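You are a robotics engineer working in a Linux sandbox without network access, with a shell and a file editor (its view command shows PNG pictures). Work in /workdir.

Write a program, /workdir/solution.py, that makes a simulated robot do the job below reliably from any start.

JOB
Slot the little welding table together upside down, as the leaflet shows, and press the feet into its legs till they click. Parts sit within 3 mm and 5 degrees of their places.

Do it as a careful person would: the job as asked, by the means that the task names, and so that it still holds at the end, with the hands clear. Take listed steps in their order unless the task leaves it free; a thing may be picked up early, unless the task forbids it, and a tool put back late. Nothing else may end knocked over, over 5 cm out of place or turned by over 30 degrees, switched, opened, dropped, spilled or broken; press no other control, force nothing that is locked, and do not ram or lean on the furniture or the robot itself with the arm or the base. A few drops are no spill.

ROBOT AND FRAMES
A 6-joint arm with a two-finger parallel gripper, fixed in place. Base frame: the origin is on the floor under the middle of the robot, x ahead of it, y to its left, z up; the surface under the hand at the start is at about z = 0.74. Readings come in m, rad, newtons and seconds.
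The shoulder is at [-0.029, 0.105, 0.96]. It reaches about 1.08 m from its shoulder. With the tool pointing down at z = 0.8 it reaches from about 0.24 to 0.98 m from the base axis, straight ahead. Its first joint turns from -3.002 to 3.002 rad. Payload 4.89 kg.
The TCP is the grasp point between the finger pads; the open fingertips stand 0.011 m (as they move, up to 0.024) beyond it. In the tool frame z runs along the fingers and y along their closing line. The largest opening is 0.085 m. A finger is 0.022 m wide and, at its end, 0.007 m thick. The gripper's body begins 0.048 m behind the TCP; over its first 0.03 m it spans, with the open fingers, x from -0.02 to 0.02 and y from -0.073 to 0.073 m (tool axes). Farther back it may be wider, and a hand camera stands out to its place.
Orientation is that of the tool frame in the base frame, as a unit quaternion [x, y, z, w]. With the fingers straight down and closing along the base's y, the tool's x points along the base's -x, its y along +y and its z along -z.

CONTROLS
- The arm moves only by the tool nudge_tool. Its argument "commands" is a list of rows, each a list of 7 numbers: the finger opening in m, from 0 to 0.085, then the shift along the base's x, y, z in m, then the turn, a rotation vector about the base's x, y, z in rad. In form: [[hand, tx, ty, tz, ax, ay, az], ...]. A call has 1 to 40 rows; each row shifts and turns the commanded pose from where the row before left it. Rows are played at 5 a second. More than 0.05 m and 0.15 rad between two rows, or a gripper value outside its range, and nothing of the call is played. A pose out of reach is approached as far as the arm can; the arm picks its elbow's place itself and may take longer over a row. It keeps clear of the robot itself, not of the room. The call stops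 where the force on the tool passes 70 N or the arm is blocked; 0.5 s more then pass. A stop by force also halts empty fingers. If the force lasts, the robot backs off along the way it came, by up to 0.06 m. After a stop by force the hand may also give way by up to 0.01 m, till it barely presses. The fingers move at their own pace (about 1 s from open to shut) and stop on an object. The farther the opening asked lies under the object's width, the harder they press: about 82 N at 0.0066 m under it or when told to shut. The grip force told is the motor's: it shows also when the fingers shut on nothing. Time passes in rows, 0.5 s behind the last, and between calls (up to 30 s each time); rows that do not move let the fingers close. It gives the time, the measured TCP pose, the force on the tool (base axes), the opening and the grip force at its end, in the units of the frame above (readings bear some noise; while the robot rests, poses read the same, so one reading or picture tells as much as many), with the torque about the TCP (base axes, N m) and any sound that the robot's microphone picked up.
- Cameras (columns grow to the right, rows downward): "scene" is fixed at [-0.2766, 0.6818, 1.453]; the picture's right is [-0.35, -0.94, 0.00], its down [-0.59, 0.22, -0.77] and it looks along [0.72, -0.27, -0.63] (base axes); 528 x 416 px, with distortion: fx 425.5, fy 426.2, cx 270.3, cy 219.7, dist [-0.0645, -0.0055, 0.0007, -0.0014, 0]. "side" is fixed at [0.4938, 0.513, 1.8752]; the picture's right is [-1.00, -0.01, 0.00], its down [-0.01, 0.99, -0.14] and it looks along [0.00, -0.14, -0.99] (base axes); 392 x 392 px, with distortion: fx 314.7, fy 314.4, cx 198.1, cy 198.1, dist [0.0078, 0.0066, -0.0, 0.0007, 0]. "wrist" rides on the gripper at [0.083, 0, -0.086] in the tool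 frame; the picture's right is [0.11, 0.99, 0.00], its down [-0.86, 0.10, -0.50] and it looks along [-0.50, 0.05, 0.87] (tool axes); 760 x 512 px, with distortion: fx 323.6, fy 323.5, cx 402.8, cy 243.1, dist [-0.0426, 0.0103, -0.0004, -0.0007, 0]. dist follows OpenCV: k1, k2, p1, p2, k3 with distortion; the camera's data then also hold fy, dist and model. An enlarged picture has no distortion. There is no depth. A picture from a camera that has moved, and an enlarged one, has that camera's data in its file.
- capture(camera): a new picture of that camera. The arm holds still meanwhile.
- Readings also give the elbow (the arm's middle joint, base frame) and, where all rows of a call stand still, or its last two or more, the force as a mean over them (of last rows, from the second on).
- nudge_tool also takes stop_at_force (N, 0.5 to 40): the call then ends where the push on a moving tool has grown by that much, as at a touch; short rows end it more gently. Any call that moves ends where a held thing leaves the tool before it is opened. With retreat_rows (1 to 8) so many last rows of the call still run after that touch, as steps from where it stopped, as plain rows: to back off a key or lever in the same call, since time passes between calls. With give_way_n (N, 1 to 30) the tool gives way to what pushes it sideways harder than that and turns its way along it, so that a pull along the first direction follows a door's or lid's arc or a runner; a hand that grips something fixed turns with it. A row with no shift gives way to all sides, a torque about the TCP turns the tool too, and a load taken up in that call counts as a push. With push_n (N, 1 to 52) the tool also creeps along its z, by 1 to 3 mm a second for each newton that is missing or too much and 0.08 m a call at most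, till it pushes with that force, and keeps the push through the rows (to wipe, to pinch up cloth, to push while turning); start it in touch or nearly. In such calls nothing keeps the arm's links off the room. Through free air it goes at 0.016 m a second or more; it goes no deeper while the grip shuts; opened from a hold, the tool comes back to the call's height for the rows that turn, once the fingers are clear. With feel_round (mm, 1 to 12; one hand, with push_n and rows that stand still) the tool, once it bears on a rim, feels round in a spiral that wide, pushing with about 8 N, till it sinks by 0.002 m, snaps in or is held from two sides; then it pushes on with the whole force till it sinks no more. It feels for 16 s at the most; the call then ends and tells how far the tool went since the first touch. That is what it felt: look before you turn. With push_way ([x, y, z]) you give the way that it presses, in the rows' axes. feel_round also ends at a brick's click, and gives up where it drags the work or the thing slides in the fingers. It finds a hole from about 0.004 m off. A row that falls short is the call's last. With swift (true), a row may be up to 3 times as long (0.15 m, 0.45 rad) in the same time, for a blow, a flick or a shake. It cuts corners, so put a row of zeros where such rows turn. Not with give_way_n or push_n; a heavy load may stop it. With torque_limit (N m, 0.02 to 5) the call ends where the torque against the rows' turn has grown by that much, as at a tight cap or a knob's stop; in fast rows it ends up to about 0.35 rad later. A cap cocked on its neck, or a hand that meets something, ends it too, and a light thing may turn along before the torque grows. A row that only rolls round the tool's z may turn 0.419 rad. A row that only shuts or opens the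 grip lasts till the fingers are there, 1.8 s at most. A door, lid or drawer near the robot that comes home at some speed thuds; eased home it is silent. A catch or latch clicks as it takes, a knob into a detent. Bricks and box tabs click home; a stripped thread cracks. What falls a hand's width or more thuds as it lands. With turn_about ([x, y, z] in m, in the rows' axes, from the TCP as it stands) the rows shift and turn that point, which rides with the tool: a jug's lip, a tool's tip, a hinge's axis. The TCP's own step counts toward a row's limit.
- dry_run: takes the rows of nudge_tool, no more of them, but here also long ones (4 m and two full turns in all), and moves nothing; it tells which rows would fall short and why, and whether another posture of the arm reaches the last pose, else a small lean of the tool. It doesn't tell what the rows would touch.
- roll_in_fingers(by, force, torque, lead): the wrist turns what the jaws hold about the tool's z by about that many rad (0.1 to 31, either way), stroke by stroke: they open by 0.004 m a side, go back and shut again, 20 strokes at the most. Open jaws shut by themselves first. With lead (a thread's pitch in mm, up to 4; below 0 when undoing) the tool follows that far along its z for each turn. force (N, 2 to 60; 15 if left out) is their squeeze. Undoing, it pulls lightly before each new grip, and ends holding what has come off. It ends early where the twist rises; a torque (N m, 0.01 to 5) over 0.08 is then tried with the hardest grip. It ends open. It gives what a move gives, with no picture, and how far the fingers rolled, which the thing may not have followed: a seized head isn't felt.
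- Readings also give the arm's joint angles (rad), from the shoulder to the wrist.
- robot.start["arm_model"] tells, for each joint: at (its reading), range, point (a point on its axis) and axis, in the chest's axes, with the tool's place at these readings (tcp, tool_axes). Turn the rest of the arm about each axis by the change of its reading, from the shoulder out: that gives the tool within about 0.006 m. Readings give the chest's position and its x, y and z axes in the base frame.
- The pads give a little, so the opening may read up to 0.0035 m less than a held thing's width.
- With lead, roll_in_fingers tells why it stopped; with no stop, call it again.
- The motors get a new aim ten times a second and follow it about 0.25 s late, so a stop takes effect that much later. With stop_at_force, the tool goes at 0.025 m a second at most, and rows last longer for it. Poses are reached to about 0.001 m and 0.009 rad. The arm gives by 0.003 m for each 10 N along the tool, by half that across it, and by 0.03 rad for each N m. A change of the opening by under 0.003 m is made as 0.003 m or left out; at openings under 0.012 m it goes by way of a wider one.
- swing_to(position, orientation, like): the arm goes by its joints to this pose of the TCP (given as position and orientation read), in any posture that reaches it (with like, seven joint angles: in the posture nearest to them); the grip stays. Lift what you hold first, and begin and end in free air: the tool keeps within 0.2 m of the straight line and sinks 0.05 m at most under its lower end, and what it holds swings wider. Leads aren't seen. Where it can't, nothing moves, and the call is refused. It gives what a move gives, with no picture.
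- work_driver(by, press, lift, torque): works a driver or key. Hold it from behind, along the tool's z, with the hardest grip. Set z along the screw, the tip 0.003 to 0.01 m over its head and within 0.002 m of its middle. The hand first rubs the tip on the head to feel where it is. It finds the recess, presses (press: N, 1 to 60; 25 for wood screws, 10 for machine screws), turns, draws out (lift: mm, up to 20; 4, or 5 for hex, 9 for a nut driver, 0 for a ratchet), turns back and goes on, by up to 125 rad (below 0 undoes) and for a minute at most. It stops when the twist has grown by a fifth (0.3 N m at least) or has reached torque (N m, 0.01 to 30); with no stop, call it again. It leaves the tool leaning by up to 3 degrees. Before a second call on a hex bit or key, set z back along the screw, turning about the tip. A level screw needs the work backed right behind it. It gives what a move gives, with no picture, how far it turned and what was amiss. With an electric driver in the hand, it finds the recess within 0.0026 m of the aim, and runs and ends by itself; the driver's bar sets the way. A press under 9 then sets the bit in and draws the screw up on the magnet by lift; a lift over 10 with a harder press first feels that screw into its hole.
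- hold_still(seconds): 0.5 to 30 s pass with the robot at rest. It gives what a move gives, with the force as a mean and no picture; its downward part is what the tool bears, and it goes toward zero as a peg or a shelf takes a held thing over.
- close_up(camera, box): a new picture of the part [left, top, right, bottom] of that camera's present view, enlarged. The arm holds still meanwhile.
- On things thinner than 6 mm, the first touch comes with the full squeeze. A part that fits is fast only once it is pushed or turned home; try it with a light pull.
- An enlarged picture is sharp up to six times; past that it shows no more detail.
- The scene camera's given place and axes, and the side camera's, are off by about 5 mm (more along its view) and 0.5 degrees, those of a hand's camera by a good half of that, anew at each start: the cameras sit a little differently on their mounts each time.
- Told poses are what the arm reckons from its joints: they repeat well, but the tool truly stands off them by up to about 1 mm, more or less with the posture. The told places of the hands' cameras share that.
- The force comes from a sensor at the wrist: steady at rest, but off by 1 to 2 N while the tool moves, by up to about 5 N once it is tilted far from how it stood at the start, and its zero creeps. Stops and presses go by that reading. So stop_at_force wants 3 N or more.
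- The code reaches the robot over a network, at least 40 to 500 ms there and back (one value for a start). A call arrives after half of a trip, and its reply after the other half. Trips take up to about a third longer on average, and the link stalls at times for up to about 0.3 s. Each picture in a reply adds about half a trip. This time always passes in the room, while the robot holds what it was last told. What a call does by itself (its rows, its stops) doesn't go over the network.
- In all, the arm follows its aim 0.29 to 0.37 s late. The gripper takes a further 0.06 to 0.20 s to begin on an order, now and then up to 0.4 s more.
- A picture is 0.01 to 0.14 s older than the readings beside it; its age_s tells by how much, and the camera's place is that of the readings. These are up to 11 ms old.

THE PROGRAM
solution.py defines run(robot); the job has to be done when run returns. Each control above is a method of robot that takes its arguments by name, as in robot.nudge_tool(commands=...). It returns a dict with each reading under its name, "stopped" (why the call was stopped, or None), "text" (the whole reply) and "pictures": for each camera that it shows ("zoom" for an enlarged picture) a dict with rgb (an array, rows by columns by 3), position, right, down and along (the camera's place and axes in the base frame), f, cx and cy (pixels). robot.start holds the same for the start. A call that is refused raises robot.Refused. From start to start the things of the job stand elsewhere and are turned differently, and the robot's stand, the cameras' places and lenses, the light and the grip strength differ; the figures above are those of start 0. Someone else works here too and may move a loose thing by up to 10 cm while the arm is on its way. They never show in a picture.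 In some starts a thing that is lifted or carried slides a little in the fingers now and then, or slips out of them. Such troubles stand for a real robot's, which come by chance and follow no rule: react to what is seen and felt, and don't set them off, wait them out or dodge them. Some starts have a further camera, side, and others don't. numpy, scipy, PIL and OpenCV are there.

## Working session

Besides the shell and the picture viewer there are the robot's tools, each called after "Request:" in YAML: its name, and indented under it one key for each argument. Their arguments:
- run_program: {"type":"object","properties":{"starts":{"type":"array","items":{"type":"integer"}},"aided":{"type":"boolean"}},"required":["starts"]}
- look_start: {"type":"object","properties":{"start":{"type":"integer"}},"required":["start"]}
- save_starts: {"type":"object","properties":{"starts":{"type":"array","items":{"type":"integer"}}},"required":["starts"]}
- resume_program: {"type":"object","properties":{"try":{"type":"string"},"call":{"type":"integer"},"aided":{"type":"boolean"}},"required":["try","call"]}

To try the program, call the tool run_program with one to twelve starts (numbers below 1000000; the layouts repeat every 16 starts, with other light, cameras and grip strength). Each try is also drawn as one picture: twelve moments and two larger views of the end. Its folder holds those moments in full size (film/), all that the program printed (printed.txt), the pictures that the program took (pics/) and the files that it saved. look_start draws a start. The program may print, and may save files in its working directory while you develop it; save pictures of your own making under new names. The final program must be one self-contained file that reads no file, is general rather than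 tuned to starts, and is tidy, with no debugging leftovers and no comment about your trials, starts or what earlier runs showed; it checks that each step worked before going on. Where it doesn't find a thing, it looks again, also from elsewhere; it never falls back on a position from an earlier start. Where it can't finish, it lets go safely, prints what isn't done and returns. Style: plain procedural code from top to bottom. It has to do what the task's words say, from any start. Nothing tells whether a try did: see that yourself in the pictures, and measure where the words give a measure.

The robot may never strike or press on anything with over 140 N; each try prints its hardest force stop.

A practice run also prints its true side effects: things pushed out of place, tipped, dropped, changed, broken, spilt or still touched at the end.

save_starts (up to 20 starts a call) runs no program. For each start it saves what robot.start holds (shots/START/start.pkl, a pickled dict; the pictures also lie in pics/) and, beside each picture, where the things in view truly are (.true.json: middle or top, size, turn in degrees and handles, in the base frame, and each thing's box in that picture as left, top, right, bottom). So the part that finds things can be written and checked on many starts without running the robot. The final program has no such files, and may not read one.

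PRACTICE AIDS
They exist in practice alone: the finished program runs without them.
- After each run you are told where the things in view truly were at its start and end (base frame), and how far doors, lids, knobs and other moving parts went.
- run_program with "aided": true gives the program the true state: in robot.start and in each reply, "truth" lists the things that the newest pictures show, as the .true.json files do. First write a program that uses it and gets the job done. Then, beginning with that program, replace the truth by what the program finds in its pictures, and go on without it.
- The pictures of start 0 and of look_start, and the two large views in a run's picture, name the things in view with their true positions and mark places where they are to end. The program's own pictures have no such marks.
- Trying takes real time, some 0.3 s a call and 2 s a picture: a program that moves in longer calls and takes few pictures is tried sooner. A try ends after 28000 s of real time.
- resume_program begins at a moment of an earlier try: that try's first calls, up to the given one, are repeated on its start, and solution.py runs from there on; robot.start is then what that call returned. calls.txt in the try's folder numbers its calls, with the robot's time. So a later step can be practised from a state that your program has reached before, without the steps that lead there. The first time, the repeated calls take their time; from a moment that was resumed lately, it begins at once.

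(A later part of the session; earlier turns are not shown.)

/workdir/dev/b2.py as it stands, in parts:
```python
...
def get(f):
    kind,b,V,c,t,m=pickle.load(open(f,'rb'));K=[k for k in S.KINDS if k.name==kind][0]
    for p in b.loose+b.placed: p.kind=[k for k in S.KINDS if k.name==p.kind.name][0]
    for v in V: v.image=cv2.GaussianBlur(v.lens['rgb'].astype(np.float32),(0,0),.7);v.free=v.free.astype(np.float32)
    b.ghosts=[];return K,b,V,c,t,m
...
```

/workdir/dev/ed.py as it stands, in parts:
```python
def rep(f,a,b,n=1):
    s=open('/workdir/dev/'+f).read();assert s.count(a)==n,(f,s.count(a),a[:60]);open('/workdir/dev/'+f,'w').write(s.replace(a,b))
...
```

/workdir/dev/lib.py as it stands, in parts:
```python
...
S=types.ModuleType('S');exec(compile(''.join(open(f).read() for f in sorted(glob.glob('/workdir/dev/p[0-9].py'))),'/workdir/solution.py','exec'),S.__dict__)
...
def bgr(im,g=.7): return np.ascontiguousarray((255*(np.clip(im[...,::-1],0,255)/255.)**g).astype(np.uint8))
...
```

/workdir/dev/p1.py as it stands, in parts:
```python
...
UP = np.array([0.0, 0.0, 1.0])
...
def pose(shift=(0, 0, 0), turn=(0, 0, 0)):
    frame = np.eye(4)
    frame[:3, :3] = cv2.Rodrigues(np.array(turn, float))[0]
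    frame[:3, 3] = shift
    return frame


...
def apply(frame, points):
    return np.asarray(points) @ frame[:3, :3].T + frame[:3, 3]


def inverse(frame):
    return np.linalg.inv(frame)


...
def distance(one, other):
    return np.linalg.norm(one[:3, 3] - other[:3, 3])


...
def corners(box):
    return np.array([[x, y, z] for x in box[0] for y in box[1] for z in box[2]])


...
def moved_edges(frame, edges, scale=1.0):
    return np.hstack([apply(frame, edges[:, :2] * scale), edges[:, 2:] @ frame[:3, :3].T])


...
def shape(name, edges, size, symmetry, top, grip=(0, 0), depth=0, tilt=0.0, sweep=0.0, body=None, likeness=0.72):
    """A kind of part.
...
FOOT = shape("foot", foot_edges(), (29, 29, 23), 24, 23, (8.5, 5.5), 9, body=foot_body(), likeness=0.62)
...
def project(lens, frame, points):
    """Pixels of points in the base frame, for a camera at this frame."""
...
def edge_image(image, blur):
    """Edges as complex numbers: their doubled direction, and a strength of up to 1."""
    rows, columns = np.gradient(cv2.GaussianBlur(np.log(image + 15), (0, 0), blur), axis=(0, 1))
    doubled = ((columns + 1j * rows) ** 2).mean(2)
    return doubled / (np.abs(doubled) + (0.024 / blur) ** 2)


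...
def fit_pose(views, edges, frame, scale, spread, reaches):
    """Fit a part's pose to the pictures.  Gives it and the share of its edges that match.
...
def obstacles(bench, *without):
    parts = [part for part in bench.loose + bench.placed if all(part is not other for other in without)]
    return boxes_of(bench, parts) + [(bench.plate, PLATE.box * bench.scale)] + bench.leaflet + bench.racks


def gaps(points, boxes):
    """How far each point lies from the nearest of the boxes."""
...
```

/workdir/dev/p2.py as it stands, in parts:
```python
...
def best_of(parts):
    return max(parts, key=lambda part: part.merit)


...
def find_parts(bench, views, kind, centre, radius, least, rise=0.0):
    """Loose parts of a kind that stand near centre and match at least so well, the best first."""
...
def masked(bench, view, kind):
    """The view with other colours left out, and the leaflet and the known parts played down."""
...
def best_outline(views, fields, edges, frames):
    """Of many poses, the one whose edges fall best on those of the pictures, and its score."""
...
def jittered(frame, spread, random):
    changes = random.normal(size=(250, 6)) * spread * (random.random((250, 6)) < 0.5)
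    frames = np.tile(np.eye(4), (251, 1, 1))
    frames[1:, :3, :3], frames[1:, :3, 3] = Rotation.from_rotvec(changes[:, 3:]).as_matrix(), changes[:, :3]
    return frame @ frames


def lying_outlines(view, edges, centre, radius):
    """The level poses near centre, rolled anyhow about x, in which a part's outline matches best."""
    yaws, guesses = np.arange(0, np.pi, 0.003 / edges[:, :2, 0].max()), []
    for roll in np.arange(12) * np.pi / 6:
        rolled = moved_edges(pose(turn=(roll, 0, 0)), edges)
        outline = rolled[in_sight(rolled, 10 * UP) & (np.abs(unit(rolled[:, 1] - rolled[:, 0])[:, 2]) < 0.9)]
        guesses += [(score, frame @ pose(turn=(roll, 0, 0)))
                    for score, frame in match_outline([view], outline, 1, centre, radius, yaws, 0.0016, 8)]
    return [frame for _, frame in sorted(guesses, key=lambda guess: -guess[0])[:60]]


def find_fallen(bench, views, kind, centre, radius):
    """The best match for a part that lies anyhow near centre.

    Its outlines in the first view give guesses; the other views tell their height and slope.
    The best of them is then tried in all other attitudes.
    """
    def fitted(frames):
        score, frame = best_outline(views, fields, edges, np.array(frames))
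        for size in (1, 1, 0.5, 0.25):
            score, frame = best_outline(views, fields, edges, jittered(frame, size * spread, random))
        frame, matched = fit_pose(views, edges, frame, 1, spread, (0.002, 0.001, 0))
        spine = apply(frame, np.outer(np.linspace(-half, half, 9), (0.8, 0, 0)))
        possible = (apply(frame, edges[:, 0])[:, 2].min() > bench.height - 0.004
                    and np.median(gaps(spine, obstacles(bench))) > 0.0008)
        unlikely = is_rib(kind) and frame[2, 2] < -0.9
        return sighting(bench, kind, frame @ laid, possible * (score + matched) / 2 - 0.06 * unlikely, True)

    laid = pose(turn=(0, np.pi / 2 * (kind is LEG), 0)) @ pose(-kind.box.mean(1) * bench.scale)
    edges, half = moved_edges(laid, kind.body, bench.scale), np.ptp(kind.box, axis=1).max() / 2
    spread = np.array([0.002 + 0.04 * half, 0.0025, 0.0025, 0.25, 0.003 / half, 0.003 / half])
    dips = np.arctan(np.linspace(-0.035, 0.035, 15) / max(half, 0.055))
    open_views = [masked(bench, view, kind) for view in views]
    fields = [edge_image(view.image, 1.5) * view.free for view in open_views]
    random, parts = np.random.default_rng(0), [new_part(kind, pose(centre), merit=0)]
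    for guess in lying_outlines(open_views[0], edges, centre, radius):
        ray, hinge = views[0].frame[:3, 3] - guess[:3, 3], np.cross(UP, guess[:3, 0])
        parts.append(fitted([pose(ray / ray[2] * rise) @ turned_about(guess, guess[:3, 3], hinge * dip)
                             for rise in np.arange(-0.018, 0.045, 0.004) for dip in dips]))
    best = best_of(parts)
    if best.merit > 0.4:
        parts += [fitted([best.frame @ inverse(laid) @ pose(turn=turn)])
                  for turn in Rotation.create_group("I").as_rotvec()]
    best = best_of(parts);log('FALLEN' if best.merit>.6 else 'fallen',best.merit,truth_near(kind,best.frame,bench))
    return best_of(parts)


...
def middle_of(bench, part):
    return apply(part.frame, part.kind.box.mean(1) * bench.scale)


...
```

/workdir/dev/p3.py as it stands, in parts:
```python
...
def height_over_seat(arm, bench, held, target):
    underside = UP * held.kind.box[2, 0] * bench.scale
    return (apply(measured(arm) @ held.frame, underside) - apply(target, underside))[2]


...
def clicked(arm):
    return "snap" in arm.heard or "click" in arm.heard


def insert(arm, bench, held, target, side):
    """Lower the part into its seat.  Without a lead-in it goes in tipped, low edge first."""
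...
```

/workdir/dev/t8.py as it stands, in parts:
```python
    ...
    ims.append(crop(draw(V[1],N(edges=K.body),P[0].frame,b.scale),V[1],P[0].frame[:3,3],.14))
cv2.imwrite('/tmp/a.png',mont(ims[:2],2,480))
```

```bash
cd /workdir; sed -n 1,400p dev/p3.py
```

```text
# ---------------------------------------------------------------- picking

def face_grip(bench, kind, along=0.0, down=0.0, lean=0.0, deeper=0.0):
    """The tool in a part's frame, as it holds the part by its sides."""
    spot = np.array([along, 0, -kind.grip[0] - down]) * bench.scale
    depth = (kind.grip[1] + deeper) * bench.scale - fingertip_reach(kind.width * bench.scale)
    return fingers_down(spot, 0) @ pose(turn=(0, lean, 0)) @ pose(UP * depth)


def edge_grip(bench, along, yaw, depth):
    """The tool in the frame of a rib that lies flat, as it holds the rib by its edges."""
    height = RIB_HEIGHT * bench.scale
    face = pose((along * bench.scale, 0, -height / 2), (-np.pi / 2, 0, 0))
    return face @ fingers_down(UP * (fingertip_reach(height) - depth), yaw)


def edgewise(grip):
    """Tells whether a tool pose in a rib's frame spans its edges rather than its faces."""
    return abs(grip[2, 1]) > 0.5


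def span_of(bench, kind, grip):
    return (RIB_HEIGHT if edgewise(grip) else kind.width) * bench.scale


def new_grip(cost, taking, putting=None):
    """taking, putting: the tool in the part's frame as it takes the part and as it puts it down."""
    return SimpleNamespace(cost=cost, taking=taking, putting=taking if putting is None else putting)


def face_grips(bench, kind, downs):
    """All ways to hold a part by its sides that keep it clear of the palm and the camera."""
    alongs = np.array([0, 20, -20, 40, -40, 55, -55, 72, -72] if is_rib(kind) else [0]) * MM
    most = 10 if is_rib(kind) else 31
    body = [np.array([(-20, 20), (-40, 40), (-100, -32)]) * MM, *hand_boxes(0)[10:]]
    points, grips = lattice(kind.box * bench.scale, 0.008), []
    for lean in sorted(np.arange(-most, most + 1) * 0.1, key=abs):
        for along, down, shallow in product(alongs, downs, (0, 1)):
            tool = face_grip(bench, kind, along, down, lean, shallow * (0.003 - kind.grip[1]))
            if gaps(points, [(tool, box) for box in body]).min() > 0.004:
                cost = 8 * abs(along) + 0.3 * (down > 0) * (abs(lean) < 0.6) + 0.5 * shallow
                putting = pose((-along * (abs(along) > 0.06), 0, 0)) @ tool
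                grips.append(new_grip(cost, tool, putting))
    return grips


def fitting_grips(bench, kind):
    """The grips that lead to the seat.  A flat rib must allow a deep one at its middle."""
    return face_grips(bench, kind, (0, 0.037) if kind is LEG else (0,)) + [
        new_grip(0.6, edge_grip(bench, 0, yaw, 0.013), face_grip(bench, kind))
        for yaw in (0, np.pi) if is_rib(kind)]


def shifting_grips(bench, kind):
    """The grips that will do to bring a fallen part to a handier place."""
    if not is_rib(kind):
        return face_grips(bench, kind, (0, 0.037, 0.06, 0.08) if kind is LEG else (0, 0.0035))
    return [new_grip(200 * along ** 2, edge_grip(bench, along, yaw, 0))
            for along in np.array([0, 20, -20, 70, -70, 85, -85, 110, -110]) * MM
            for yaw in (0, np.pi) if abs(along) < kind.box[0, 1]]


def alike(frame, symmetry):
    return [frame @ spin(2 * np.pi * k / symmetry) for k in range(symmetry)]


def ways_round(part):
    return alike(part.frame, part.kind.symmetry)


def drawn_back(tool, length):
    """The tool moved as nearly upward as it can be without a finger meeting the part."""
    return pose(length * unit(UP - tool[:3, 1] * tool[2, 1])) @ tool


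def ease(arm, bench, tool, balls, boxes, least):
    """How good a tool pose is to work at and to get to: up to 1, or UNFIT if not over least."""
    slope = np.arccos(np.clip(-tool[2, 2], -1, 1))
    cost, room = 0.6 * slope ** 2 + 0.2 * slope, 0.006
    if slope > 1.15 or 1 - cost < least:
        return UNFIT
    way = [drawn_back(tool, length) for length in (0, 0.045, 0.09)]
    if not (reachable(arm, way[0]) and reachable(arm, way[1])):
        return UNFIT
    for place in way:
        room = min(room, clearance(arm, bench, place, balls, boxes))
        if room < 0.0005:
            return UNFIT
    return room / 0.006 - cost - 0.03 * abs(posture(arm, tool)[1])


def along_part(part, tool):
    """How far from a part's middle the pads take it."""
    return apply(inverse(part.frame) @ tool, 0.013 * UP)[0]


def worth_trying(part, tool):
    """A rib that was stuck is taken near an end, and not where it was pulled last."""
    if not part.stuck_at:
        return True
    place = along_part(part, tool)
    return abs(place) > 0.062 and abs(place - part.stuck_at[-1]) > 0.01


def plan_move(arm, bench, parts, grips, targets, base=None):
    """Choose the part, the grip and the target that leave the most room at both ends."""
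    takes = [(part, frame, obstacles(bench, part)) for part in parts for frame in ways_round(part)]
    plan, best = None, -5
    for grip in grips if takes and targets else ():
        first, last = (hand_balls(span_of(bench, parts[0].kind, tool) + FINGER_PLAY)
                       for tool in (grip.taking, grip.putting))
        least = best + grip.cost
        taking = [ease(arm, bench, frame @ grip.taking, first, boxes, least - 1)
                  if worth_trying(part, frame @ grip.taking) else UNFIT for part, frame, boxes in takes]
        part, frame, _ = takes[np.argmax(taking)]
        boxes = obstacles(bench, part, base)
        putting = [ease(arm, bench, target @ grip.putting, last, boxes, least - max(taking)) for target in targets]
        if max(taking) + max(putting) > least:
            best = max(taking) + max(putting) - grip.cost
            plan = SimpleNamespace(part=part, frame=frame, grip=grip, target=targets[np.argmax(putting)])
    if plan: log();plan.best=best
    return plan


def plan_seating(arm, bench, parts, seat):
    targets = alike(seat.frame, min(seat.kind.symmetry, 4))
    return plan_move(arm, bench, parts, fitting_grips(bench, seat.kind), targets, seat.base)


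def set_fingers(arm, opening):
    arm.opening = opening
    move(arm, [], rest=3)


def squeeze(arm, width):
    set_fingers(arm, max(0, width - 0.009))
    return holds(arm, width)


def holds(arm, width):
    return abs(arm.reading["grip_width"] - 0.97 * width) < 0.0015 + 0.06 * width


def overhead(arm, bench, tool):
    """The tool lifted to where its fingers are above all that stands on the bench."""
    return within_reach(arm, raised(tool, max(0, bench.height + 0.17 - tool[2, 3])))


def let_go(arm, bench, width):
    """Take the load off, open the fingers a little, rise clear and open them wide."""
    move(arm, [raised(arm.aim, measured(arm)[2, 3] - arm.aim[2, 3] - MM)])
    set_fingers(arm, min(max(width, arm.reading["grip_width"]) + FINGER_PLAY, WIDE_OPEN))
    move(arm, [drawn_back(arm.aim, 0.045)], step=0.015)
    glide(arm, [overhead(arm, bench, arm.aim)])
    set_fingers(arm, WIDE_OPEN)


def look_at(arm, bench, kind, frame, least=0.45):
    """Where a part is that should be at this frame.  None if it shows from nowhere."""
    box, start = apply(frame, corners(kind.box * bench.scale + (-0.025, 0.025))), arm.aim
    for roll in (None, -0.8, 0.8):
        if roll:
            travel(arm, bench, viewpoint(arm, bench, box.mean(0), 0.25, roll))
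        views = [photograph(arm, box)]
        found, matched = refine(bench, views, kind, frame)
        log('look',matched,(inverse(frame)@found)[:3,3]*1000)
        if matched > least:
            if roll:
                travel(arm, bench, start)
            return open_end(bench, views, found) if kind is LEG and abs(found[2, 2]) > 0.8 else found
    return None


def new_legs(arm, bench):
    """Tells whether a leg has turned up near the hand, where it could be knocked over."""
    start, count = arm.aim, len(bench.loose)
    for leg in find_parts(bench, [photograph(arm)], LEG, arm.aim[:3, 3], 0.22, 0.65):
        if not (overlaps(bench, leg, bench.loose) or overlaps(bench, leg, bench.placed, 0.025)):
            confirm(arm, bench, leg)
            log('NEWLEG',leg.frame[:3,3],leg.merit,len(bench.loose)-count)
            travel(arm, bench, start)
    return len(bench.loose) > count


def take_hold(arm, frame, grip, width):
    """Bring the open fingers to a part and shut them.  Tells whether they have it.

    Beside a flat rib they feel for what it lies on, and stay just clear of that.
    """
    tool = frame @ grip
    set_fingers(arm, width + FINGER_PLAY)
    glide(arm, [drawn_back(tool, 0.045)])
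    if edgewise(grip):
        move(arm, [drawn_back(tool, -0.006)], step=0.002, stop_at_force=4)
        lowest = arm.aim[2, 3] - tool[2, 3]
        log('EDGE',lowest*1000)
        there = move(arm, [drawn_back(tool, max(lowest + 0.0015, -0.003))], rest=2)
    else:
        there = move(arm, [tool], step=0.004, rest=2, stop_at_force=6)
    return there and squeeze(arm, width)


def lever_out(arm, bench, part, width):
    """Slowly raise the held end of a wedged rib, as hard as the grip bears.  Tells whether it came free."""
    start, end, angle = arm.aim, np.sign(along_part(part, arm.aim)), 0
    pivot = apply(part.frame, np.array([-0.7 * end * part.kind.box[0, 1], 0, -RIB_HEIGHT]) * bench.scale)
    for _ in range(45):
        if not holds(arm, width) or measured(arm)[2, 3] > start[2, 3] + 0.016:
            break
        if np.linalg.norm(arm.reading["ft_force"]) < min(0.5 * arm.reading["finger_force"], 40):
            angle += 0.012
        move(arm, [turned_about(start, pivot, -end * angle * part.frame[:3, 1])], rest=4)
    return holds(arm, width) and arm.reading["ft_force"][2] > -5


def tip_onto_pad(arm, bench, held):
    """Change the grip on a rib from its edges to its faces.

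    With the fingers pointing a little upward and the rib standing on the lower
    pad, it leans toward the palm and lies down on that pad as the grip loosens.
    """
    ahead = outward(arm, bench.plate[:3, 3])
    place = np.r_[(arm.shoulder + 0.62 * ahead)[:2], bench.height + 0.42]
    upright = fingers_down(place, heading(ahead) + np.sign(held.frame[1, 2]) * np.pi / 2)
    if not (holds(arm, held.width) and travel(arm, bench, raised(upright, -0.28), held)):
        return
    glide(arm, [upright, leaned(arm, upright, np.pi / 2 + 0.3)])
    if holds(arm, held.width):
        set_fingers(arm, held.width + 0.005)
        held.width = held.kind.width * bench.scale
        squeeze(arm, held.width)
        top = held.frame[2, 3] - held.width / 2 - RIB_HEIGHT * bench.scale
        held.frame = inverse(fingers_down(top * UP, 0))
    log('TIPPED',arm.reading['grip_width'])
    glide(arm, [upright])


def lift(arm, width):
    """Raise the gripped part from where it lies, as long as it gives way.  Tells whether it did."""
    goal, reached = drawn_back(arm.aim, 0.04), arm.aim
    while not move(arm, [goal], step=0.005, stop_at_force=30) and holds(arm, width):
        if distance(reached, arm.aim) < 0.004:
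            return False
        reached = arm.aim
    return holds(arm, width)


def pick(arm, bench, plan):
    """Take the planned part.  Gives it with its frame in the tool's, or None."""
    part, grip = plan.part, plan.grip
    width = span_of(bench, part.kind, grip.taking)
    log('PLAN',part.kind.name,np.r_[plan.best,plan.frame[:3,3]*1000,grip.taking[0,2],grip.taking[0,3]*1000])
    travel(arm, bench, overhead(arm, bench, drawn_back(plan.frame @ grip.taking, 0.045)))
    frame = look_at(arm, bench, part.kind, plan.frame)
    crowded = new_legs(arm, bench)
    if frame is not None and (crowded or frame[:3, 2] @ plan.frame[:3, 2] < 0):
        part.frame, part.fallen = frame, part.fallen or frame[2, 2] < 0
        return None
    forget(bench, part)
    if frame is None:
        bench.ghosts.append(part)
        return None
    gripped, freed = take_hold(arm, frame, grip.taking, width), False
    if gripped and part.stuck_at:
        freed = lever_out(arm, bench, part, width)
        log('LEVER',freed)
    elif gripped:
        held = SimpleNamespace(kind=part.kind, frame=inverse(grip.taking), width=width, grip=grip.putting,
                               source=arm.aim, askew=part.fallen or distance(grip.taking, grip.putting) > MM)
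        held.frame[[0, 2], 3] = (inverse(measured(arm)) @ frame)[[0, 2], 3]
        if lift(arm, width):
            return held
        log('STUCK',holds(arm,width))
        if holds(arm, width):
            move(arm, [held.source], step=0.005, stop_at_force=30)
    let_go(arm, bench, width)
    wedged = gripped and not freed and is_rib(part.kind) and frame[2, 2] > 0.99
    if wedged and look_at(arm, bench, part.kind, frame) is not None:
        part.stuck_at.append(along_part(part, frame @ grip.taking))
        bench.loose.append(part)
    return None


def set_down(arm, bench, held, tool):
    if holds(arm, held.width) and travel(arm, bench, drawn_back(tool, 0.03), held):
        move(arm, [drawn_back(tool, -0.004)], step=0.002, stop_at_force=5)


def fingertips_at(arm, bench, part, point, yaws, shift=0 * UP):
    """The handiest tool pose with the shut fingertips at a point and room to shift, or None."""
    best, chosen, boxes = -5, None, obstacles(bench, part)
    for yaw, lean in product(yaws, (0, 0.4)):
        tool = within_reach(arm, leaned(arm, fingers_down(point + 0.07 * UP, yaw), lean))
        lowest = apply(tool, corners(hand_boxes(0)[0]))[:, 2].min() - 0.007 * max(tool[2, 1], 0)
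        tool = pose(point - np.r_[apply(tool, UP * fingertip_reach(0))[:2], lowest]) @ tool
        merit = min(ease(arm, bench, pose(shift * share + 0.002 * UP) @ tool, hand_balls(0), boxes, -5)
                    for share in np.linspace(0, 1, 5))
        if merit > best:
            best, chosen = merit, tool
    return chosen


def lower_fingertips(arm, bench, tool, beyond):
    """Bring the shut fingers down to a pose and beyond it.  Tells whether they met something."""
    set_fingers(arm, 0)
    return not (travel(arm, bench, raised(tool, 0.03))
                and move(arm, [raised(tool, -beyond)], step=0.002, stop_at_force=6))


def withdraw(arm, bench):
    move(arm, [raised(arm.aim, 0.04)], step=0.015)
    glide(arm, [overhead(arm, bench, arm.aim)])
    set_fingers(arm, WIDE_OPEN)


# ---------------------------------------------------------------- fallen parts

def handy_places(arm, bench, part):
    """Poses in which a fallen part is easier to take: on the combs, or on a free spot."""
    kind, here, boxes = part.kind, middle_of(bench, part), obstacles(bench, part)
    points = lattice(kind.box * bench.scale, 0.008)
    if is_rib(kind):
        flat = pose(np.array([0, -RIB_HEIGHT / 2, kind.width / 2 - COMB_DEPTH]) * bench.scale, (np.pi / 2, 0, 0))
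        places = [frame @ flat for slot in bench.slots for frame in alike(slot, 2)]
        places = [place for place in places if gaps(apply(raised(place, 0.004), points), boxes).min() > 0.003]
        return sorted(places, key=lambda place: np.linalg.norm(place[:3, 3] - here))[:6]
    spots = np.array([np.r_[(a + b)[:2] / 2, bench.height] for a, b in product(bench.spots, repeat=2)])
    spots = spots[[reachable(arm, fingers_down(spot + 0.2 * UP, heading(-outward(arm, spot)))) for spot in spots]]
    room = np.minimum(gaps(spots + 0.02 * UP, boxes), 0.1)
    spot = spots[np.argmax(room - 0.05 * np.linalg.norm(spots - here, axis=1))]
    places = []
    for facing in alike(pose(spot, UP * heading(outward(arm, spot))), 8):
        for tilt in np.arange(0, np.arccos(np.clip(part.frame[2, 2], -1, 1)) + 0.8, np.pi / 2):
            place = facing @ pose(turn=(0, tilt, 0)) @ pose(-kind.box.mean(1) * bench.scale)
            places.append(raised(place, bench.height - apply(place, points)[:, 2].min()))
    return places


def imagined(bench, part, frame):
    """The bench, and a list of just this part, as they would be with the part at a frame."""
    moved = [new_part(part.kind, frame)]
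    loose = [other for other in bench.loose if other is not part] + moved
    return SimpleNamespace(**{**vars(bench), "loose": loose}), moved


def plan_shift(arm, bench, part, seat):
    """A move of a fallen part to a handy place: best upright, else so that it can be seated."""
    places, grips = handy_places(arm, bench, part), shifting_grips(bench, part.kind)
    useful = [place for place in places if plan_seating(arm, *imagined(bench, part, place), seat)]
    for choice in ([place for place in useful if place[2, 2] > 0.9], useful, places):
        targets = [frame for place in choice for frame in alike(place, 2)]
        if plan := plan_move(arm, bench, [part], grips, targets):
            return plan
    return None


def shift_part(arm, bench, plan):
    """Carry out a planned shift.  Gives the place at which the part was last."""
    held = pick(arm, bench, plan)
    if not held:
        return middle_of(bench, plan.part)
    set_down(arm, bench, held, plan.target @ inverse(held.frame))
    place = apply(arm.aim @ held.frame, held.kind.box.mean(1))
    log('SHIFTED',holds(arm,held.width),round(plan.target[2,2]))
    let_go(arm, bench, held.width)
    return place


def plan_push(arm, bench, part):
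    """A tool pose behind a part and a shift that leave it free to be gripped, or freer; or None."""
    place, boxes, box = middle_of(bench, part), obstacles(bench, part), part.kind.box * bench.scale
    points, grips = apply(part.frame, lattice(box, 0.006)), shifting_grips(bench, part.kind)
    known = cv2.convexHull(np.float32([spot[:2] for spot in bench.spots + [place]]))
    axis, pushes = part.frame[:3, 0 if is_rib(part.kind) else 2], []
    for facing, length in product(alike(spin(heading(axis)), 4), (0.025, 0.06)):
        way = facing[:3, 0]
        rear = points[points @ way < (points @ way).min() + 0.003].mean(0)
        rear[2] = max(rear[2] - part.kind.width / 6 - MM, bench.height + MM)
        yaws = heading(way) + np.array([-0.5, 0.5]) * np.pi
        tool = fingertips_at(arm, bench, part, rear - 0.016 * way, yaws, way * (length + 0.009))
        if tool is not None and cv2.pointPolygonTest(known, (place + way * length)[:2], True) > -0.03:
            after, moved = imagined(bench, part, pose(way * length) @ part.frame)
            free = plan_move(arm, after, moved, grips, ways_round(moved[0]))
            room = gaps(points + way * length + 0.004 * UP, boxes)
            merit = (3 - free.grip.cost if free else 0) + 3 * (room.min() > 0) + 10 * np.minimum(room, 0.03).mean()
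            pushes.append((merit, tool, way * (length + 0.009)))
    return max(pushes, key=lambda push: push[0])[1:] if pushes else None


def push_part(arm, bench, part, tool, shift):
    """Push a part along with the shut fingers.  Gives the place to which it should have gone."""
    log('PUSH',shift*1000)
    if lower_fingertips(arm, bench, tool, 0):
        move(arm, [raised(arm.aim, 0.0015)])
    if distance(arm.aim, tool) < 0.01:
        move(arm, [pose(shift) @ arm.aim], step=0.002, stop_at_force=7)
    withdraw(arm, bench)
    forget(bench, part)
```

```bash
cd /workdir; sed -n 400,700p dev/p3.py; cat dev/strip.py; cat dev/mk.sh; cat dev/b2.py
```

```text
    forget(bench, part)
    return middle_of(bench, part) + shift


# ---------------------------------------------------------------- fitting

def seats(bench, kind):
    """Where the parts of a kind belong, in the order in which they are put in.

    side: the way a tipped part is slid to find the seat.
    ledge: the way from the seat to a level place on which a rib can stand.
    """
    if kind is FOOT:
        return [SimpleNamespace(kind=kind, base=leg, side=0 * UP, frame=raised(leg.frame, 0.014 * bench.scale))
                for leg in bench.placed if leg.kind is LEG]
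    if kind is LONG_RIB:
        places = [((0, y, 32), 0, (0, np.sign(y), 0), (0, 8 * np.sign(y), 0)) for y in (46, 76, -46, -76)]
    elif kind is CROSS_RIB:
        places = [((x, 0, 32), np.pi / 2, (0, 0, 0), (9 * np.sign(x) * np.sign(91 - abs(x)), 15, 0))
                  for x in (76, 106, -76, -106)]
    else:
        places = [((91 * x, 61 * y, 110), 0, (-x, -y, 0), (0, 0, 0)) for x in (1, -1) for y in (1, -1)]
    axes, size = bench.plate[:3, :3], MM * bench.scale
    return [SimpleNamespace(kind=kind, base=None, side=axes @ side, ledge=axes @ ledge * size,
                            frame=bench.plate @ pose(np.array(top) * size, UP * yaw))
            for top, yaw, side, ledge in places]


def offering(bench, held, target, shift, tilt=(0, 0, 0)):
    """The tool pose that holds the part so far from its seat, tipped about its underside."""
    underside = apply(target, UP * held.kind.box[2, 0] * bench.scale)
    return pose(shift) @ turned_about(target, underside, tilt) @ inverse(held.frame)


def height_over_seat(arm, bench, held, target):
    underside = UP * held.kind.box[2, 0] * bench.scale
    return (apply(measured(arm) @ held.frame, underside) - apply(target, underside))[2]


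def look_in_hand(arm, bench, held):
    """Measure how the part sits between the fingers.  How deep a rib sits does not show."""
    kind, frame = held.kind, measured(arm) @ held.frame
    view = photograph(arm, apply(frame, corners(kind.box * bench.scale + (-0.015, 0.015))))
    frame = view.tool @ held.frame
    if is_rib(kind):
        slid = [frame @ pose((along, 0, 0)) for along in np.linspace(-0.012, 0.012, 9)]
        spread = np.array([1, 0.6, 0, 0, 0, 4]) * MM
    else:
        slid = [raised(frame, -down) for down in np.arange(-0.003, kind.grip.sum(), 0.003)]
        spread = np.array([4, 0.6, 3, 4, 20, 4]) * MM
    fits = [fit_pose([view], kind.edges, guess, bench.scale, spread, (0.004, 0.002, 0.001, 0.0005, 0))
            for guess in [frame] + slid]
    unmoved = fits[0][0], max(fits[0][1] + 0.15, 0.74 * is_rib(kind))
    _f=frame;log()
    frame, _ = max([unmoved, (frame, 0.35)] + fits, key=lambda fit: fit[1])
    d=inverse(_f)@frame;log('inhand',_,d[:3,3]*1000,turn_between(np.eye(4),d)*1000,'T',truth_near(kind,frame,bench))
    held.frame = inverse(view.tool) @ frame


def grip_afresh(arm, bench, held, target, ledge):
    """Stand a rib beside its seat, let it settle between loose fingers and take it as planned."""
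    beside = ledge + UP * held.kind.depth * bench.scale
    if not move(arm, [pose(ledge) @ arm.aim], step=0.004, rest=2, stop_at_force=6):
        return
    if move(arm, [offering(bench, held, target, beside - 0.02 * UP)], step=0.002, stop_at_force=5):
        return
    log('REGRIP',(height_over_seat(arm, bench, held, target)-beside[2])*1000)
    resting = pose(beside) @ target
    set_fingers(arm, 0.012)
    move(arm, [resting @ held.grip], step=0.004, rest=2, stop_at_force=8)
    squeeze(arm, held.width)
    held.frame = inverse(held.grip)
    held.frame[[0, 2], 3] = (inverse(measured(arm)) @ resting)[[0, 2], 3]
    move(arm, [raised(arm.aim, 0.008), offering(bench, held, target, beside * UP + 0.008 * UP)],
         step=0.004, stop_at_force=8)


def clicked(arm):
    return "snap" in arm.heard or "click" in arm.heard


def insert(arm, bench, held, target, side):
    """Lower the part into its seat.  Without a lead-in it goes in tipped, low edge first."""
    kind, rim = held.kind, held.kind.depth * bench.scale
    tilt = np.cross(UP, side) * kind.tilt
    if not reachable(arm, offering(bench, held, target, UP * rim + 0.01 * side, tilt)):
        side, tilt = -side, -tilt

    def at(across, height, tipped=1.0):
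        return offering(bench, held, target, side * across + UP * height, tilt * tipped)

    if not move(arm, [at(-0.002, rim + 0.007)], rest=2, stop_at_force=8):
        return False
    if kind.tilt:
        move(arm, [at(-0.002, rim - 0.004)], step=0.001, stop_at_force=4)
        touch = height_over_seat(arm, bench, held, target)
        log('touch',(touch-rim)*1000)
        low = max(touch - 0.003, rim - 0.005)
        sweep = [at(-0.002, low + 0.001), at(kind.sweep, low), at(kind.sweep / 2, low - 0.002)]
        righting = [at(0, low - 0.003, tipped) for tipped in (0.8, 0.6, 0.4, 0.2, 0)]
        if not (touch < rim + 0.003 and holds(arm, held.width) and move(arm, sweep, step=0.001)
                and move(arm, righting) and arm.reading["ft_force"][2] < 5):
            log('RIM',arm.reading["ft_force"])
            return False
    push = 20 if kind is FOOT else float(np.clip(0.45 * arm.reading["finger_force"], 9, 20))
    move(arm, [at(0, -0.012, 0)], step=0.002, stop_at_force=push)
    log('pushed',0,0,height_over_seat(arm, bench, held, target)*1000)
    return clicked(arm) or holds(arm, held.width) and height_over_seat(arm, bench, held, target) < 0.0025


def press_till_click(arm):
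    """Push straight down, a little harder each time, until the click is heard."""
    start = measured(arm)[2, 3]
    while not clicked(arm) and arm.reading["ft_force"][2] < 58 and measured(arm)[2, 3] > start - 0.004:
        if not move(arm, [raised(arm.aim, -0.002)], rest=1):
            break
    log('click' if clicked(arm) else 'NOCLICK',arm.reading["ft_force"])


def press_home(arm, bench, foot):
    """Press a foot that has not clicked yet with the shut fingers."""
    tool = fingertips_at(arm, bench, foot, foot.frame[:3, 3], np.arange(8) * np.pi / 4)
    for _ in range(2):
        if tool is not None and not clicked(arm):
            if lower_fingertips(arm, bench, tool, 0.01) and distance(arm.aim, tool) < 0.01:
                press_till_click(arm)
            withdraw(arm, bench)
    return clicked(arm)


def carry_and_insert(arm, bench, held, seat, target):
    """Tells whether the held part got all the way into its seat.  Later tries aim a little aside."""
    hover = UP * (held.kind.depth * bench.scale + 0.008)
    if holds(arm, held.width) and not travel(arm, bench, offering(bench, held, target, hover + 0.03 * UP), held):
        return False
    for attempt, aside in enumerate((0, 0, 0.0013, -0.0013)):
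        if is_rib(held.kind) and (held.askew or attempt) and holds(arm, held.width):
            grip_afresh(arm, bench, held, target, seat.ledge)
        if not holds(arm, held.width):
            break
        clear = move(arm, [offering(bench, held, target, hover)], step=0.004, rest=2, stop_at_force=6)
        if clear or not is_rib(held.kind):
            look_in_hand(arm, bench, held)
            if insert(arm, bench, held, target @ pose((0, aside, 0)), seat.side):
                return True
        if holds(arm, held.width):
            rise = hover[2] - height_over_seat(arm, bench, held, target)
            move(arm, [raised(arm.aim, max(rise, 0) + 0.01)], step=0.008)
    return False


def check_seat(arm, bench, seat, felt_home):
    """Note the part as placed if it is seen in its seat.  In doubt, look from three sides."""
    kind, place = seat.kind, seat.frame
    frame = look_at(arm, bench, kind, place, 0.6) if felt_home else None
    if frame is None or distance(frame, place) > 0.0018:
        on_plate = inverse(bench.plate) @ place
        follow_plate(arm, bench)
        place = bench.plate @ on_plate
        views = look_closely(arm, bench, place[:3, 3], ((1.5, 0), (0, 0.3), (-1.5, 0)))
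        frame, matched = max((refine(bench, views, kind, raised(place, rise)) for rise in np.arange(0, 0.01, 0.003)),
                             key=lambda fit: fit[1])
        log('CHECK',matched,(inverse(place)@frame)[:3,3]*1000,truth_near(kind,place,bench))
        if matched < 0.6 and not clicked(arm):
            return
        frame = open_end(bench, views, frame) if kind is LEG else frame
    if distance(frame, place) < 0.003 or clicked(arm):
        bench.placed.append(new_part(kind, place))
        new_legs(arm, bench)
    else:
        bench.loose.append(new_part(kind, frame, fallen=True))


def seat_part(arm, bench, plan, seat):
    """Carry out a plan that leads to the seat.  Gives the place at which the part was last."""
    held = pick(arm, bench, plan)
    if not held:
        return middle_of(bench, plan.part)
    if edgewise(plan.grip.taking):
        tip_onto_pad(arm, bench, held)
    home = carry_and_insert(arm, bench, held, seat, plan.target)
    if home and seat.kind is FOOT:
        press_till_click(arm)
    if not home:
        log('PUTBACK' if holds(arm,held.width) else 'LOST',seat.kind.name,arm.aim[2,3]-bench.height)
        set_down(arm, bench, held, held.source)
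    place = arm.aim[:3, 3]
    let_go(arm, bench, held.width)
    if np.hypot(*(place - seat.frame[:3, 3])[:2]) < 0.09:
        check_seat(arm, bench, seat, home)
    return place


def work_on_seat(arm, bench, seat):
    """Take the next step toward filling a seat.  Gives the place at which the part was last."""
    parts = [part for part in bench.loose if part.kind is seat.kind]
    fallen = sorted((part for part in parts if part.fallen), key=lambda part: distance(part.frame, bench.plate))
    if plan := plan_seating(arm, bench, fallen, seat):
        return seat_part(arm, bench, plan, seat)
    if fallen and (plan := plan_shift(arm, bench, fallen[0], seat)):
        return shift_part(arm, bench, plan)
    in_the_way = fallen and distance(fallen[0].frame, bench.plate) < 0.14
    if not in_the_way and (plan := plan_seating(arm, bench, parts, seat)):
        return seat_part(arm, bench, plan, seat)
    for part in fallen or parts:
        if push := plan_push(arm, bench, part):
            return push_part(arm, bench, part, *push)
    raise Trouble(f"a {seat.kind.name} " + ("cannot be got at" if parts else "was not found"))


def fill_seat(arm, bench, kind, number):
    """Get a part into this seat, going after any that has been moved or has slipped away."""
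    count, arm.heard = len(bench.placed), ""
    for _ in range(12):
        if not any(part.kind is kind for part in bench.loose):
            search(arm, bench, kind)
        place = work_on_seat(arm, bench, seats(bench, kind)[number])
        if len(bench.placed) > count:
            return
        bench.trail.append((kind, place))
        follow_plate(arm, bench)
        if missing(bench, kind) > 0:
            search(arm, bench, kind)
    raise Trouble(f"a {kind.name} could not be put into its place")


def note_racks(bench):
    """The racks lie under the ribs: a base, and a comb near each end."""
    for rib in [part for part in bench.loose if is_rib(part.kind)]:
        bench.slots.append(rib.frame)
        half = rib.kind.box[0, 1]
        for left, right, depth in ((-0.84, 0.84, 0.039), (-0.77, -0.55, COMB_DEPTH), (0.55, 0.77, COMB_DEPTH)):
            box = np.array([(left * half, right * half), (-0.022, 0.022), (-rib.kind.top, -depth)])
            bench.racks.append((rib.frame, box * bench.scale))


def assemble(arm, bench):
    views = find_plate(arm, bench)
    bench.steel = colour_at(views, apply(bench.plate, disc(0 * UP, 0.07)))
    survey(arm, bench, KINDS, 3)
    bench.spots = [part.frame[:3, 3] for part in bench.loose]
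    note_racks(bench)
    for kind, number in product(KINDS, range(4)):
        fill_seat(arm, bench, kind, number)
        if kind is FOOT and not press_home(arm, bench, bench.placed[-1]):
            print("Not done: a foot is in its leg but was not heard to click.")
    travel(arm, bench, viewpoint(arm, bench, bench.plate[:3, 3], 0.4))
    log('DONE');photograph(arm);final_check(bench)


def give_up(arm, bench):
    """Set down what the hand still holds, and rise clear."""
    width = arm.reading["grip_width"]
    if arm.reading["finger_force"] > 10 and width > 0.002:
        move(arm, [raised(arm.aim, bench.height - arm.aim[2, 3])], step=0.004, stop_at_force=5)
    let_go(arm, bench, width)


def run(robot):
    arm = connect(robot)
    bench = SimpleNamespace(height=ROUGH_BENCH_HEIGHT, scale=1.0, plate=pose(),
                            loose=[], placed=[], leaflet=[], racks=[], slots=[], ghosts=[], trail=[])
    try:
        assemble(arm, bench)
    except (Trouble, robot.Refused) as reason:
        log('TROUBLE',reason)
        print(f"Stopped: {reason}.")
        for kind in KINDS:
            if left := 4 - sum(part.kind is kind for part in bench.placed):
                print(f"Not done: {kind.name}, {left} of 4 not fitted.")
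        give_up(arm, bench)
import re,sys
src=''.join(open(f'/workdir/dev/p{i}.py').read() for i in (1,2,3))
out=[l for l in src.split('\n') if not re.search(r'(?<![\w.])log\(',l)]
txt='\n'.join(out)
open(sys.argv[1] if len(sys.argv)>1 else '/workdir/solution.py','w').write(txt)
compile(txt,'s','exec')
print(len(out),'lines; longest',max(map(len,out)),'semicolons',[l for l in out if ';' in l and '"""' not in l and not l.lstrip().startswith('#')][:5])
cd /workdir && cat dev/p[0-9].py dev/hook.py > solution.py && python3 -m py_compile solution.py
"""b2.py rib|leg|oot: find_fallen on the cached sets"""
import os;os.environ['OMP_NUM_THREADS']=os.environ['OPENBLAS_NUM_THREADS']='1'
from lib import *
from multiprocessing import Pool
import time
cv2.setNumThreads(1)
def get(f):
    kind,b,V,c,t,m=pickle.load(open(f,'rb'));K=[k for k in S.KINDS if k.name==kind][0]
    for p in b.loose+b.placed: p.kind=[k for k in S.KINDS if k.name==p.kind.name][0]
    for v in V: v.image=cv2.GaussianBlur(v.lens['rgb'].astype(np.float32),(0,0),.7);v.free=v.free.astype(np.float32)
    b.ghosts=[];return K,b,V,c,t,m
def one(f):
    K,b,V,c,t,m=get(f);p=S.find_fallen(b,V,K,c,.2);name=f[9:-4]
    if not t: return 0,p.merit,m,name
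    e=np.linalg.norm(t['centre']-S.middle_of(b,p))*1000;tilt=np.degrees(np.arccos(np.clip(p.frame[2,2],-1,1)))
    return (1 if e<4.5 and abs(tilt-t['tilt'])<8 else 2),p.merit,m,f"{name} e{e:.0f} t{t['tilt']}/{tilt:.0f}"
if __name__=='__main__':
    t0=time.time();R=Pool(2).map(one,sorted(glob.glob(f'sets/{sys.argv[1]}*')),1)
    print('good',' '.join('%.2f(%.2f)'%r[1:3] for r in sorted(R) if r[0]==1).replace('0.','.'))
    print('neg',sum(r[0]==0 for r in R),' '.join('%.2f(%.2f)'%r[1:3]+(' '+r[3] if r[1]>.66 else '') for r in sorted(r for r in R if r[0]==0)[-9:]).replace('0.','.'))
    print('bad',' | '.join('%.2f(%.2f) %s'%r[1:] for r in R if r[0]==2),round(time.time()-t0),'s')
```

```bash
cd /workdir; cp dev/p3.py dev/bak6_p3.txt; cat > /tmp/e1.py <<'EOF'
import sys;sys.path.insert(0,'/workdir/dev')
from ed import *
f='p3.py'
rep(f,"height_over_seat(arm, bench, held, target) < 0.0025","height_over_seat(arm, bench, held, target) < 0.004")
rep(f,"    if distance(frame, place) < 0.003 or clicked(arm):","    if distance(frame, place) < (0.005 if kind is FOOT else 0.003) or clicked(arm):")
EOF
cat dev/ed.py; python3 /tmp/e1.py; (cd dev; python3 b2.py leg; python3 b2.py oot) 2>&1 | cut -c1-900
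```

```text
def rep(f,a,b,n=1):
    s=open('/workdir/dev/'+f).read();assert s.count(a)==n,(f,s.count(a),a[:60]);open('/workdir/dev/'+f,'w').write(s.replace(a,b))
def fn(f,name,new):
    import re
    s=open('/workdir/dev/'+f).read();m=re.search(r'^def '+name+r'\(.*?(?=\n\n\n|\Z)',s,re.S|re.M);assert m,name
    open('/workdir/dev/'+f,'w').write(s[:m.start()]+new.strip('\n')+(s[m.end():] if new.strip() else s[m.end()+3:])+('' if s[m.end():] else '\n'))
good .77(.78) .81(.81) .81(.81) .82(.82) .83(.82) .84(.82) .84(.84) .85(.84) .86(.86) .89(.86) .89(.86) .91(.89) .91(.87) .91(.86) .92(.91) .98(.94) .98(.98)
neg 0 
bad  112 s
good .62(.60) .85(.83) .85(.85) .85(.86) .86(.87) .86(.86) .88(.88) .88(.86) .89(.88) .91(.91) .91(.91) .95(.95)
neg 2 .52(.51) .54(.54)
bad 0.44(0.44) 23_105_497 e183 t91/110 | 0.36(0.53) 23_109_757 e68 t90/56 | 0.82(0.84) 27_113_1050 e2 t59/49 107 s
```

```bash
cd /workdir/dev; cat > /tmp/r1.py <<'EOF'
import sys;sys.path.insert(0,'/workdir/dev')
from b2 import *
def one2(f):
    K,b,V,c,t,m=get(f);p=S.find_fallen(b,V,K,c,.2)
    d=S.apply(S.inverse(p.frame),t['centre'])-K.box.mean(1)*b.scale
    return f,K.name,round(p.merit,2),(d*1000).round(1),{k:(np.round(v,3) if not isinstance(v,str) else v) for k,v in t.items()},p.frame[:3,:3].round(2).tolist(),(S.middle_of(b,p)-c).round(3)
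if __name__=='__main__':
    fs=[f for f in glob.glob('sets/rib*') if '27_113_392' in f or '27_113_77' in f or '27_124_210' in f or '29_201_166' in f]
    for r in Pool(2).map(one2,fs,1): print(str(r)[:420])
EOF
python3 /tmp/r1.py
```

```text
('sets/rib_27_124_210.pkl', 'cross rib', np.float64(0.7), array([-5.1, -5. ,  0.5]), {'name': 'cross rib', 'centre': array([0.59, 0.33, 0.77]), 'size': array([0.  , 0.17, 0.03]), 'yaw': np.float64(-45.0), 'tilt': np.int64(9), 'foot_top_z': array([0.74, 0.79])}, [[-0.69, 0.71, -0.15], [-0.72, -0.66, 0.2], [0.04, 0.24, 0.97]], array([ 0.  , -0.05,  0.01]))
('sets/rib_29_201_166.pkl', 'cross rib', np.float64(0.65), array([ 78.9, -38.8,  37.1]), {'name': 'cross rib', 'centre': array([0.53, 0.58, 0.77]), 'size': array([0.  , 0.16, 0.03]), 'yaw': np.float64(-57.0), 'tilt': np.int64(10), 'foot_top_z': array([0.74, 0.8 ])}, [[-0.55, -0.81, 0.22], [0.83, -0.53, 0.15], [-0.01, 0.27, 0.96]], array([-0.  , -0.09, -0.01]))
('sets/rib_27_113_77.pkl', 'long rib', np.float64(0.51), array([ 1.9,  6.6, 24.7]), {'name': 'long rib', 'centre': array([0.27, 0.59, 0.77]), 'size': array([0.25, 0.  , 0.04]), 'yaw': np.float64(-57.0), 'tilt': np.int64(3), 'foot_top_z': array([0.74, 0.79])}, [[-0.5, 0.08, -0.86], [0.84, -0.2, -0.51], [-0.21, -0.98, 0.04]], array([0.  , 0.05, 0.02]))
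('sets/rib_27_113_392.pkl', 'cross rib', np.float64(0.61), array([-12.1,  -0.1,  -9.7]), {'name': 'cross rib', 'centre': array([0.66, 0.17, 0.77]), 'size': array([0.  , 0.19, 0.03]), 'yaw': np.float64(-53.0), 'tilt': np.int64(0), 'foot_top_z': array([0.76, 0.79])}, [[-0.77, 0.61, -0.2], [-0.6, -0.79, -0.14], [-0.24, 0.02, 0.97]], array([-0.01, -0.05,  0.03]))
```

```bash
cd /workdir/dev; cat lib.py | head -20; cat > /tmp/r2.py <<'EOF'
import sys;sys.path.insert(0,'/workdir/dev')
from b2 import *
def one2(f):
    K,b,V,c,t,m=get(f)
    laid = S.pose(-K.box.mean(1) * b.scale);edges=S.moved_edges(laid, K.body, b.scale)
    ov=[S.masked(b,v,K) for v in V]
    G=S.lying_outlines(ov[0],edges,c,.2)
    ray=V[0].frame[:3,3]-t['centre'];tc=t['centre']+ray/ray[2]*(c[2]-t['centre'][2])
    out=[(i,(np.round(S.apply(S.inverse(g),tc)*1000)).astype(int).tolist(),int(round(np.degrees(np.arctan2(g[2,1],g[2,2]))))) for i,g in enumerate(G) if np.linalg.norm(g[:3,3]-tc)<.02]
    P=S.find_parts(b,V,K,c,.2,.5)
    return f,out,[(round(p.merit,2),np.round(S.apply(S.inverse(p.frame),t['centre'])*1000).tolist()) for p in P]
if __name__=='__main__':
    fs=[f for f in glob.glob('sets/rib*') if '27_113_392' in f or '27_113_77' in f or '27_124_210' in f or '29_201_166' in f]
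    for r in Pool(2).map(one2,fs,1): print(str(r).replace('np.float64','')[:520])
EOF
python3 /tmp/r2.py
```

```text
import pickle,cv2,numpy as np,sys,glob,json,types,os
sys.path.insert(0,'/workdir/dev');from mont import mont
from types import SimpleNamespace as N
np.set_printoptions(precision=2,suppress=True,linewidth=200)
S=types.ModuleType('S');exec(compile(''.join(open(f).read() for f in sorted(glob.glob('/workdir/dev/p[0-9].py'))),'/workdir/solution.py','exec'),S.__dict__)
def load(d):
    D=pickle.load(open(d+'/dbg.pkl','rb'))
    if not D['start'].get('pictures'): D['start']=pickle.load(open('/workdir/shots/%s/start.pkl'%d.split('start')[1],'rb'))
    arm=S.connect(N(start=D['start']));arm.mount_error=D['err'];bench=N(**D['bench'])
    files=[f for f in sorted(glob.glob(d+'/pics/*.png'),key=lambda f:int(os.path.basename(f).split('_')[0])) if '/000_' not in f];views=[]
    for f,v in zip(files,D['views']):
        arm.reading={'grip_width':v['grip']};w=S.make_view(arm,dict(v['pic'],rgb=cv2.imread(f)[...,::-1]));w.n=v['n'];w.file=f;w.truth=v['truth'];w.grip=v['grip'];views.append(w)
    return arm,bench,views,D['start'].get('truth')
def bgr(im,g=.7): return np.ascontiguousarray((255*(np.clip(im[...,::-1],0,255)/255.)**g).astype(np.uint8))
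def draw(v,K,f,s,im=None,g=.5,c=(0,255,0)):
    im=bgr(v.lens['rgb'],g) if im is None else im
    h=S.find_edges(v,K.edges,f,s,0)
    if h:
        for e,m in zip(K.edges[h.shown],h.matched):
            p=(S.project(v.lens,v.frame,S.apply(f,e[:2]*s))*16).astype(int);cv2.line(im,tuple(p[0].tolist()),tuple(p[1].tolist()),c if m else (0,0,255),1,cv2.LINE_AA,4)
('sets/rib_27_124_210.pkl', [(0, [-4, 4, 0], 0), (1, [3, -2, 0], 0), (3, [14, 8, 0], 0), (8, [4, 8, 15], -60), (10, [10, 14, 8], -30), (14, [6, -6, 11], 60), (15, [1, 0, 12], -90), (16, [-6, -3, 5], 60), (17, [14, 2, -1], 30), (19, [6, -7, 4], 30), (41, [3, -6, 11], -120), (50, [-7, 0, 7], 90), (52, [8, -7, 0], 180), (53, [7, 0, 9], 90), (58, [4, -12, 7], -150), (59, [17, -4, 0], 180)], [((0.89), [6.0, 144.0, -16.0]), ((0.85), [6.0, 69.0, -16.0]), ((0.85), [6.0, 107.0, -16.0]), ((0.66), [5.0, 1.0, -18.0])])
('sets/rib_29_201_166.pkl', [(3, [-15, 4, 0], 0), (15, [2, -5, 0], 180), (28, [5, 9, 5], -30), (31, [6, -4, 8], 60), (38, [5, 8, 14], -60)], [])
('sets/rib_27_113_77.pkl', [(1, [1, -3, 0], 180), (2, [-15, 2, 0], 180), (4, [9, 2, 0], 180), (5, [-8, -3, 0], 180), (9, [3, -4, 0], 0), (11, [3, 6, 0], 0), (14, [-2, 9, -5], -150), (17, [-2, 0, -2], -90), (21, [9, 8, -5], -150), (30, [4, 0, -9], 90), (32, [-7, 0, -19], 90), (46, [5, 15, 9], 150), (48, [3, -12, 7], 30), (49, [3, -6, 11], 60), (50, [-4, 14, 8], 150), (51, [-8, -7, -13], 120), (59, [0, 3, -5], -120)], [((0.81), [-3.0, 45.0, -15.0]), ((0.79), [-3.0, 88.0, -14.0]), ((0.7), [-3.0, 131.0, -13.0]), ((0.55
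('sets/rib_27_113_392.pkl', [(5, [12, 3, 0], 0), (6, [18, -4, 0], 0), (21, [-16, 10, 6], -30), (25, [16, 10, 6], -30), (33, [-17, -9, 5], 30), (53, [-16, 0, 11], -90), (55, [15, 0, 13], -90), (56, [8, 0, 12], 90), (59, [-16, -6, 10], -120)], [((0.85), [16.0, 73.0, -6.0]), ((0.52), [-119.0, -82.0, -10.0])])
```

```bash
cd /workdir/dev; cat > /tmp/r3.py <<'EOF'
import sys;sys.path.insert(0,'/workdir/dev')
from b2 import *
f='sets/rib_27_113_77.pkl'
K,b,V,c,t,m=get(f)
laid = S.pose(-K.box.mean(1) * b.scale);edges=S.moved_edges(laid, K.body, b.scale)
ov=[S.masked(b,v,K) for v in V];fields=[S.edge_image(v.image,1.5)*v.free for v in ov]
half=.118;spread = np.array([0.002 + 0.04 * half, 0.0025, 0.0025, 0.25, 0.003 / half, 0.003 / half])
rnd=np.random.default_rng(0)
fr=S.pose(t['centre'],(0,0,np.radians(t['yaw'])))
for size in (1,1,.5,.25): sc,fr=S.best_outline(V,fields,edges,S.jittered(fr,size*spread,rnd))
fr,mt=S.fit_pose(V,edges,fr,1,spread,(.002,.001,0))
spine = S.apply(fr, np.outer(np.linspace(-half, half, 9), (0.8, 0, 0)))
print(sc,mt,(fr[:3,3]-t['centre'])*1000,fr[2],S.apply(fr, edges[:, 0])[:, 2].min()-b.height,S.gaps(spine,S.obstacles(b))*1000,t['centre'][2]-c[2])
ims=[]
for v in V:
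    im=bgr(v.lens['rgb']);p=S.project(v.lens,v.frame,S.apply(fr,S.corners(K.box*1.1-K.box.mean(1,keepdims=True))))
    l=np.maximum(p.min(0).astype(int)-15,0);h=p.max(0).astype(int)+15;cr=im[l[1]:h[1],l[0]:h[0]];s=330/max(cr.shape[:2]);cr=cv2.resize(cr,None,fx=s,fy=s);o=np.zeros((330,330,3),np.uint8);o[:cr.shape[0],:cr.shape[1]]=cr;ims.append(o)
cv2.imwrite('/tmp/a.png',np.hstack(ims))
EOF
python3 /tmp/r3.py
```

```text
0.7861462569556965 0.8803418803418803 [-0.36 -0.65 -0.8 ] [0.05 0.   1.   0.77] 0.009264377486622233 [ 4.96  6.32 24.27 25.38 26.49 27.6  22.27 12.75 13.87] 0.01341241537716431
```

```bash
cd /workdir/dev; cp p2.py bak6_p2.txt; cat > /tmp/e2.py <<'EOF'
import sys;sys.path.insert(0,'/workdir/dev')
from ed import *
f='p2.py'
rep(f,"""        guesses += [(score, frame @ pose(turn=(roll, 0, 0)))
""","""        guesses += [(score, frame @ pose(-UP * outline[:, :2, 2].mean(), (roll, 0, 0)))
""")
rep(f,"""                             for rise in np.arange(-0.018, 0.045, 0.004) for dip in dips]))
""","""                             for rise in heights - guess[2, 3] for dip in dips]))
""")
rep(f,"""    dips = np.arctan(""","""    heights = centre[2] + np.arange(-0.018, 0.045, 0.004)
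    dips = np.arctan(""")
rep(f,"""                  for turn in Rotation.create_group("I").as_rotvec()]
""","""                  for turn in Rotation.create_group("I").as_rotvec()]
        for _ in range(30):
            parts.append(fitted(jittered(best_of(parts).frame @ inverse(laid), 2.5 * spread, random)[1:5]))
""")
rep(f,"The best of them is then tried in all other attitudes.","The best of them is then tried in all other attitudes and in nearby places.")
EOF
python3 /tmp/e2.py; python3 b2.py rib | cut -c1-900
```

```text
good .76(.75) .81(.76) .81(.57) .81(.81) .82(.83) .84(.81) .85(.74) .86(.75) .87(.87) .88(.89) .89(.80) .89(.89) .90(.89) .90(.90) .90(.90) .90(.90) .91(.90) .91(.91) .91(.84) .91(.92) .91(.90) .92(.89) .92(.83) .92(.92) .92(.92) .92(.92) .92(.92) .93(.93) .93(.93)
neg 2 .57(.56) .63(.53)
bad 0.78(0.59) 29_201_166 e114 t10/20 381 s
```

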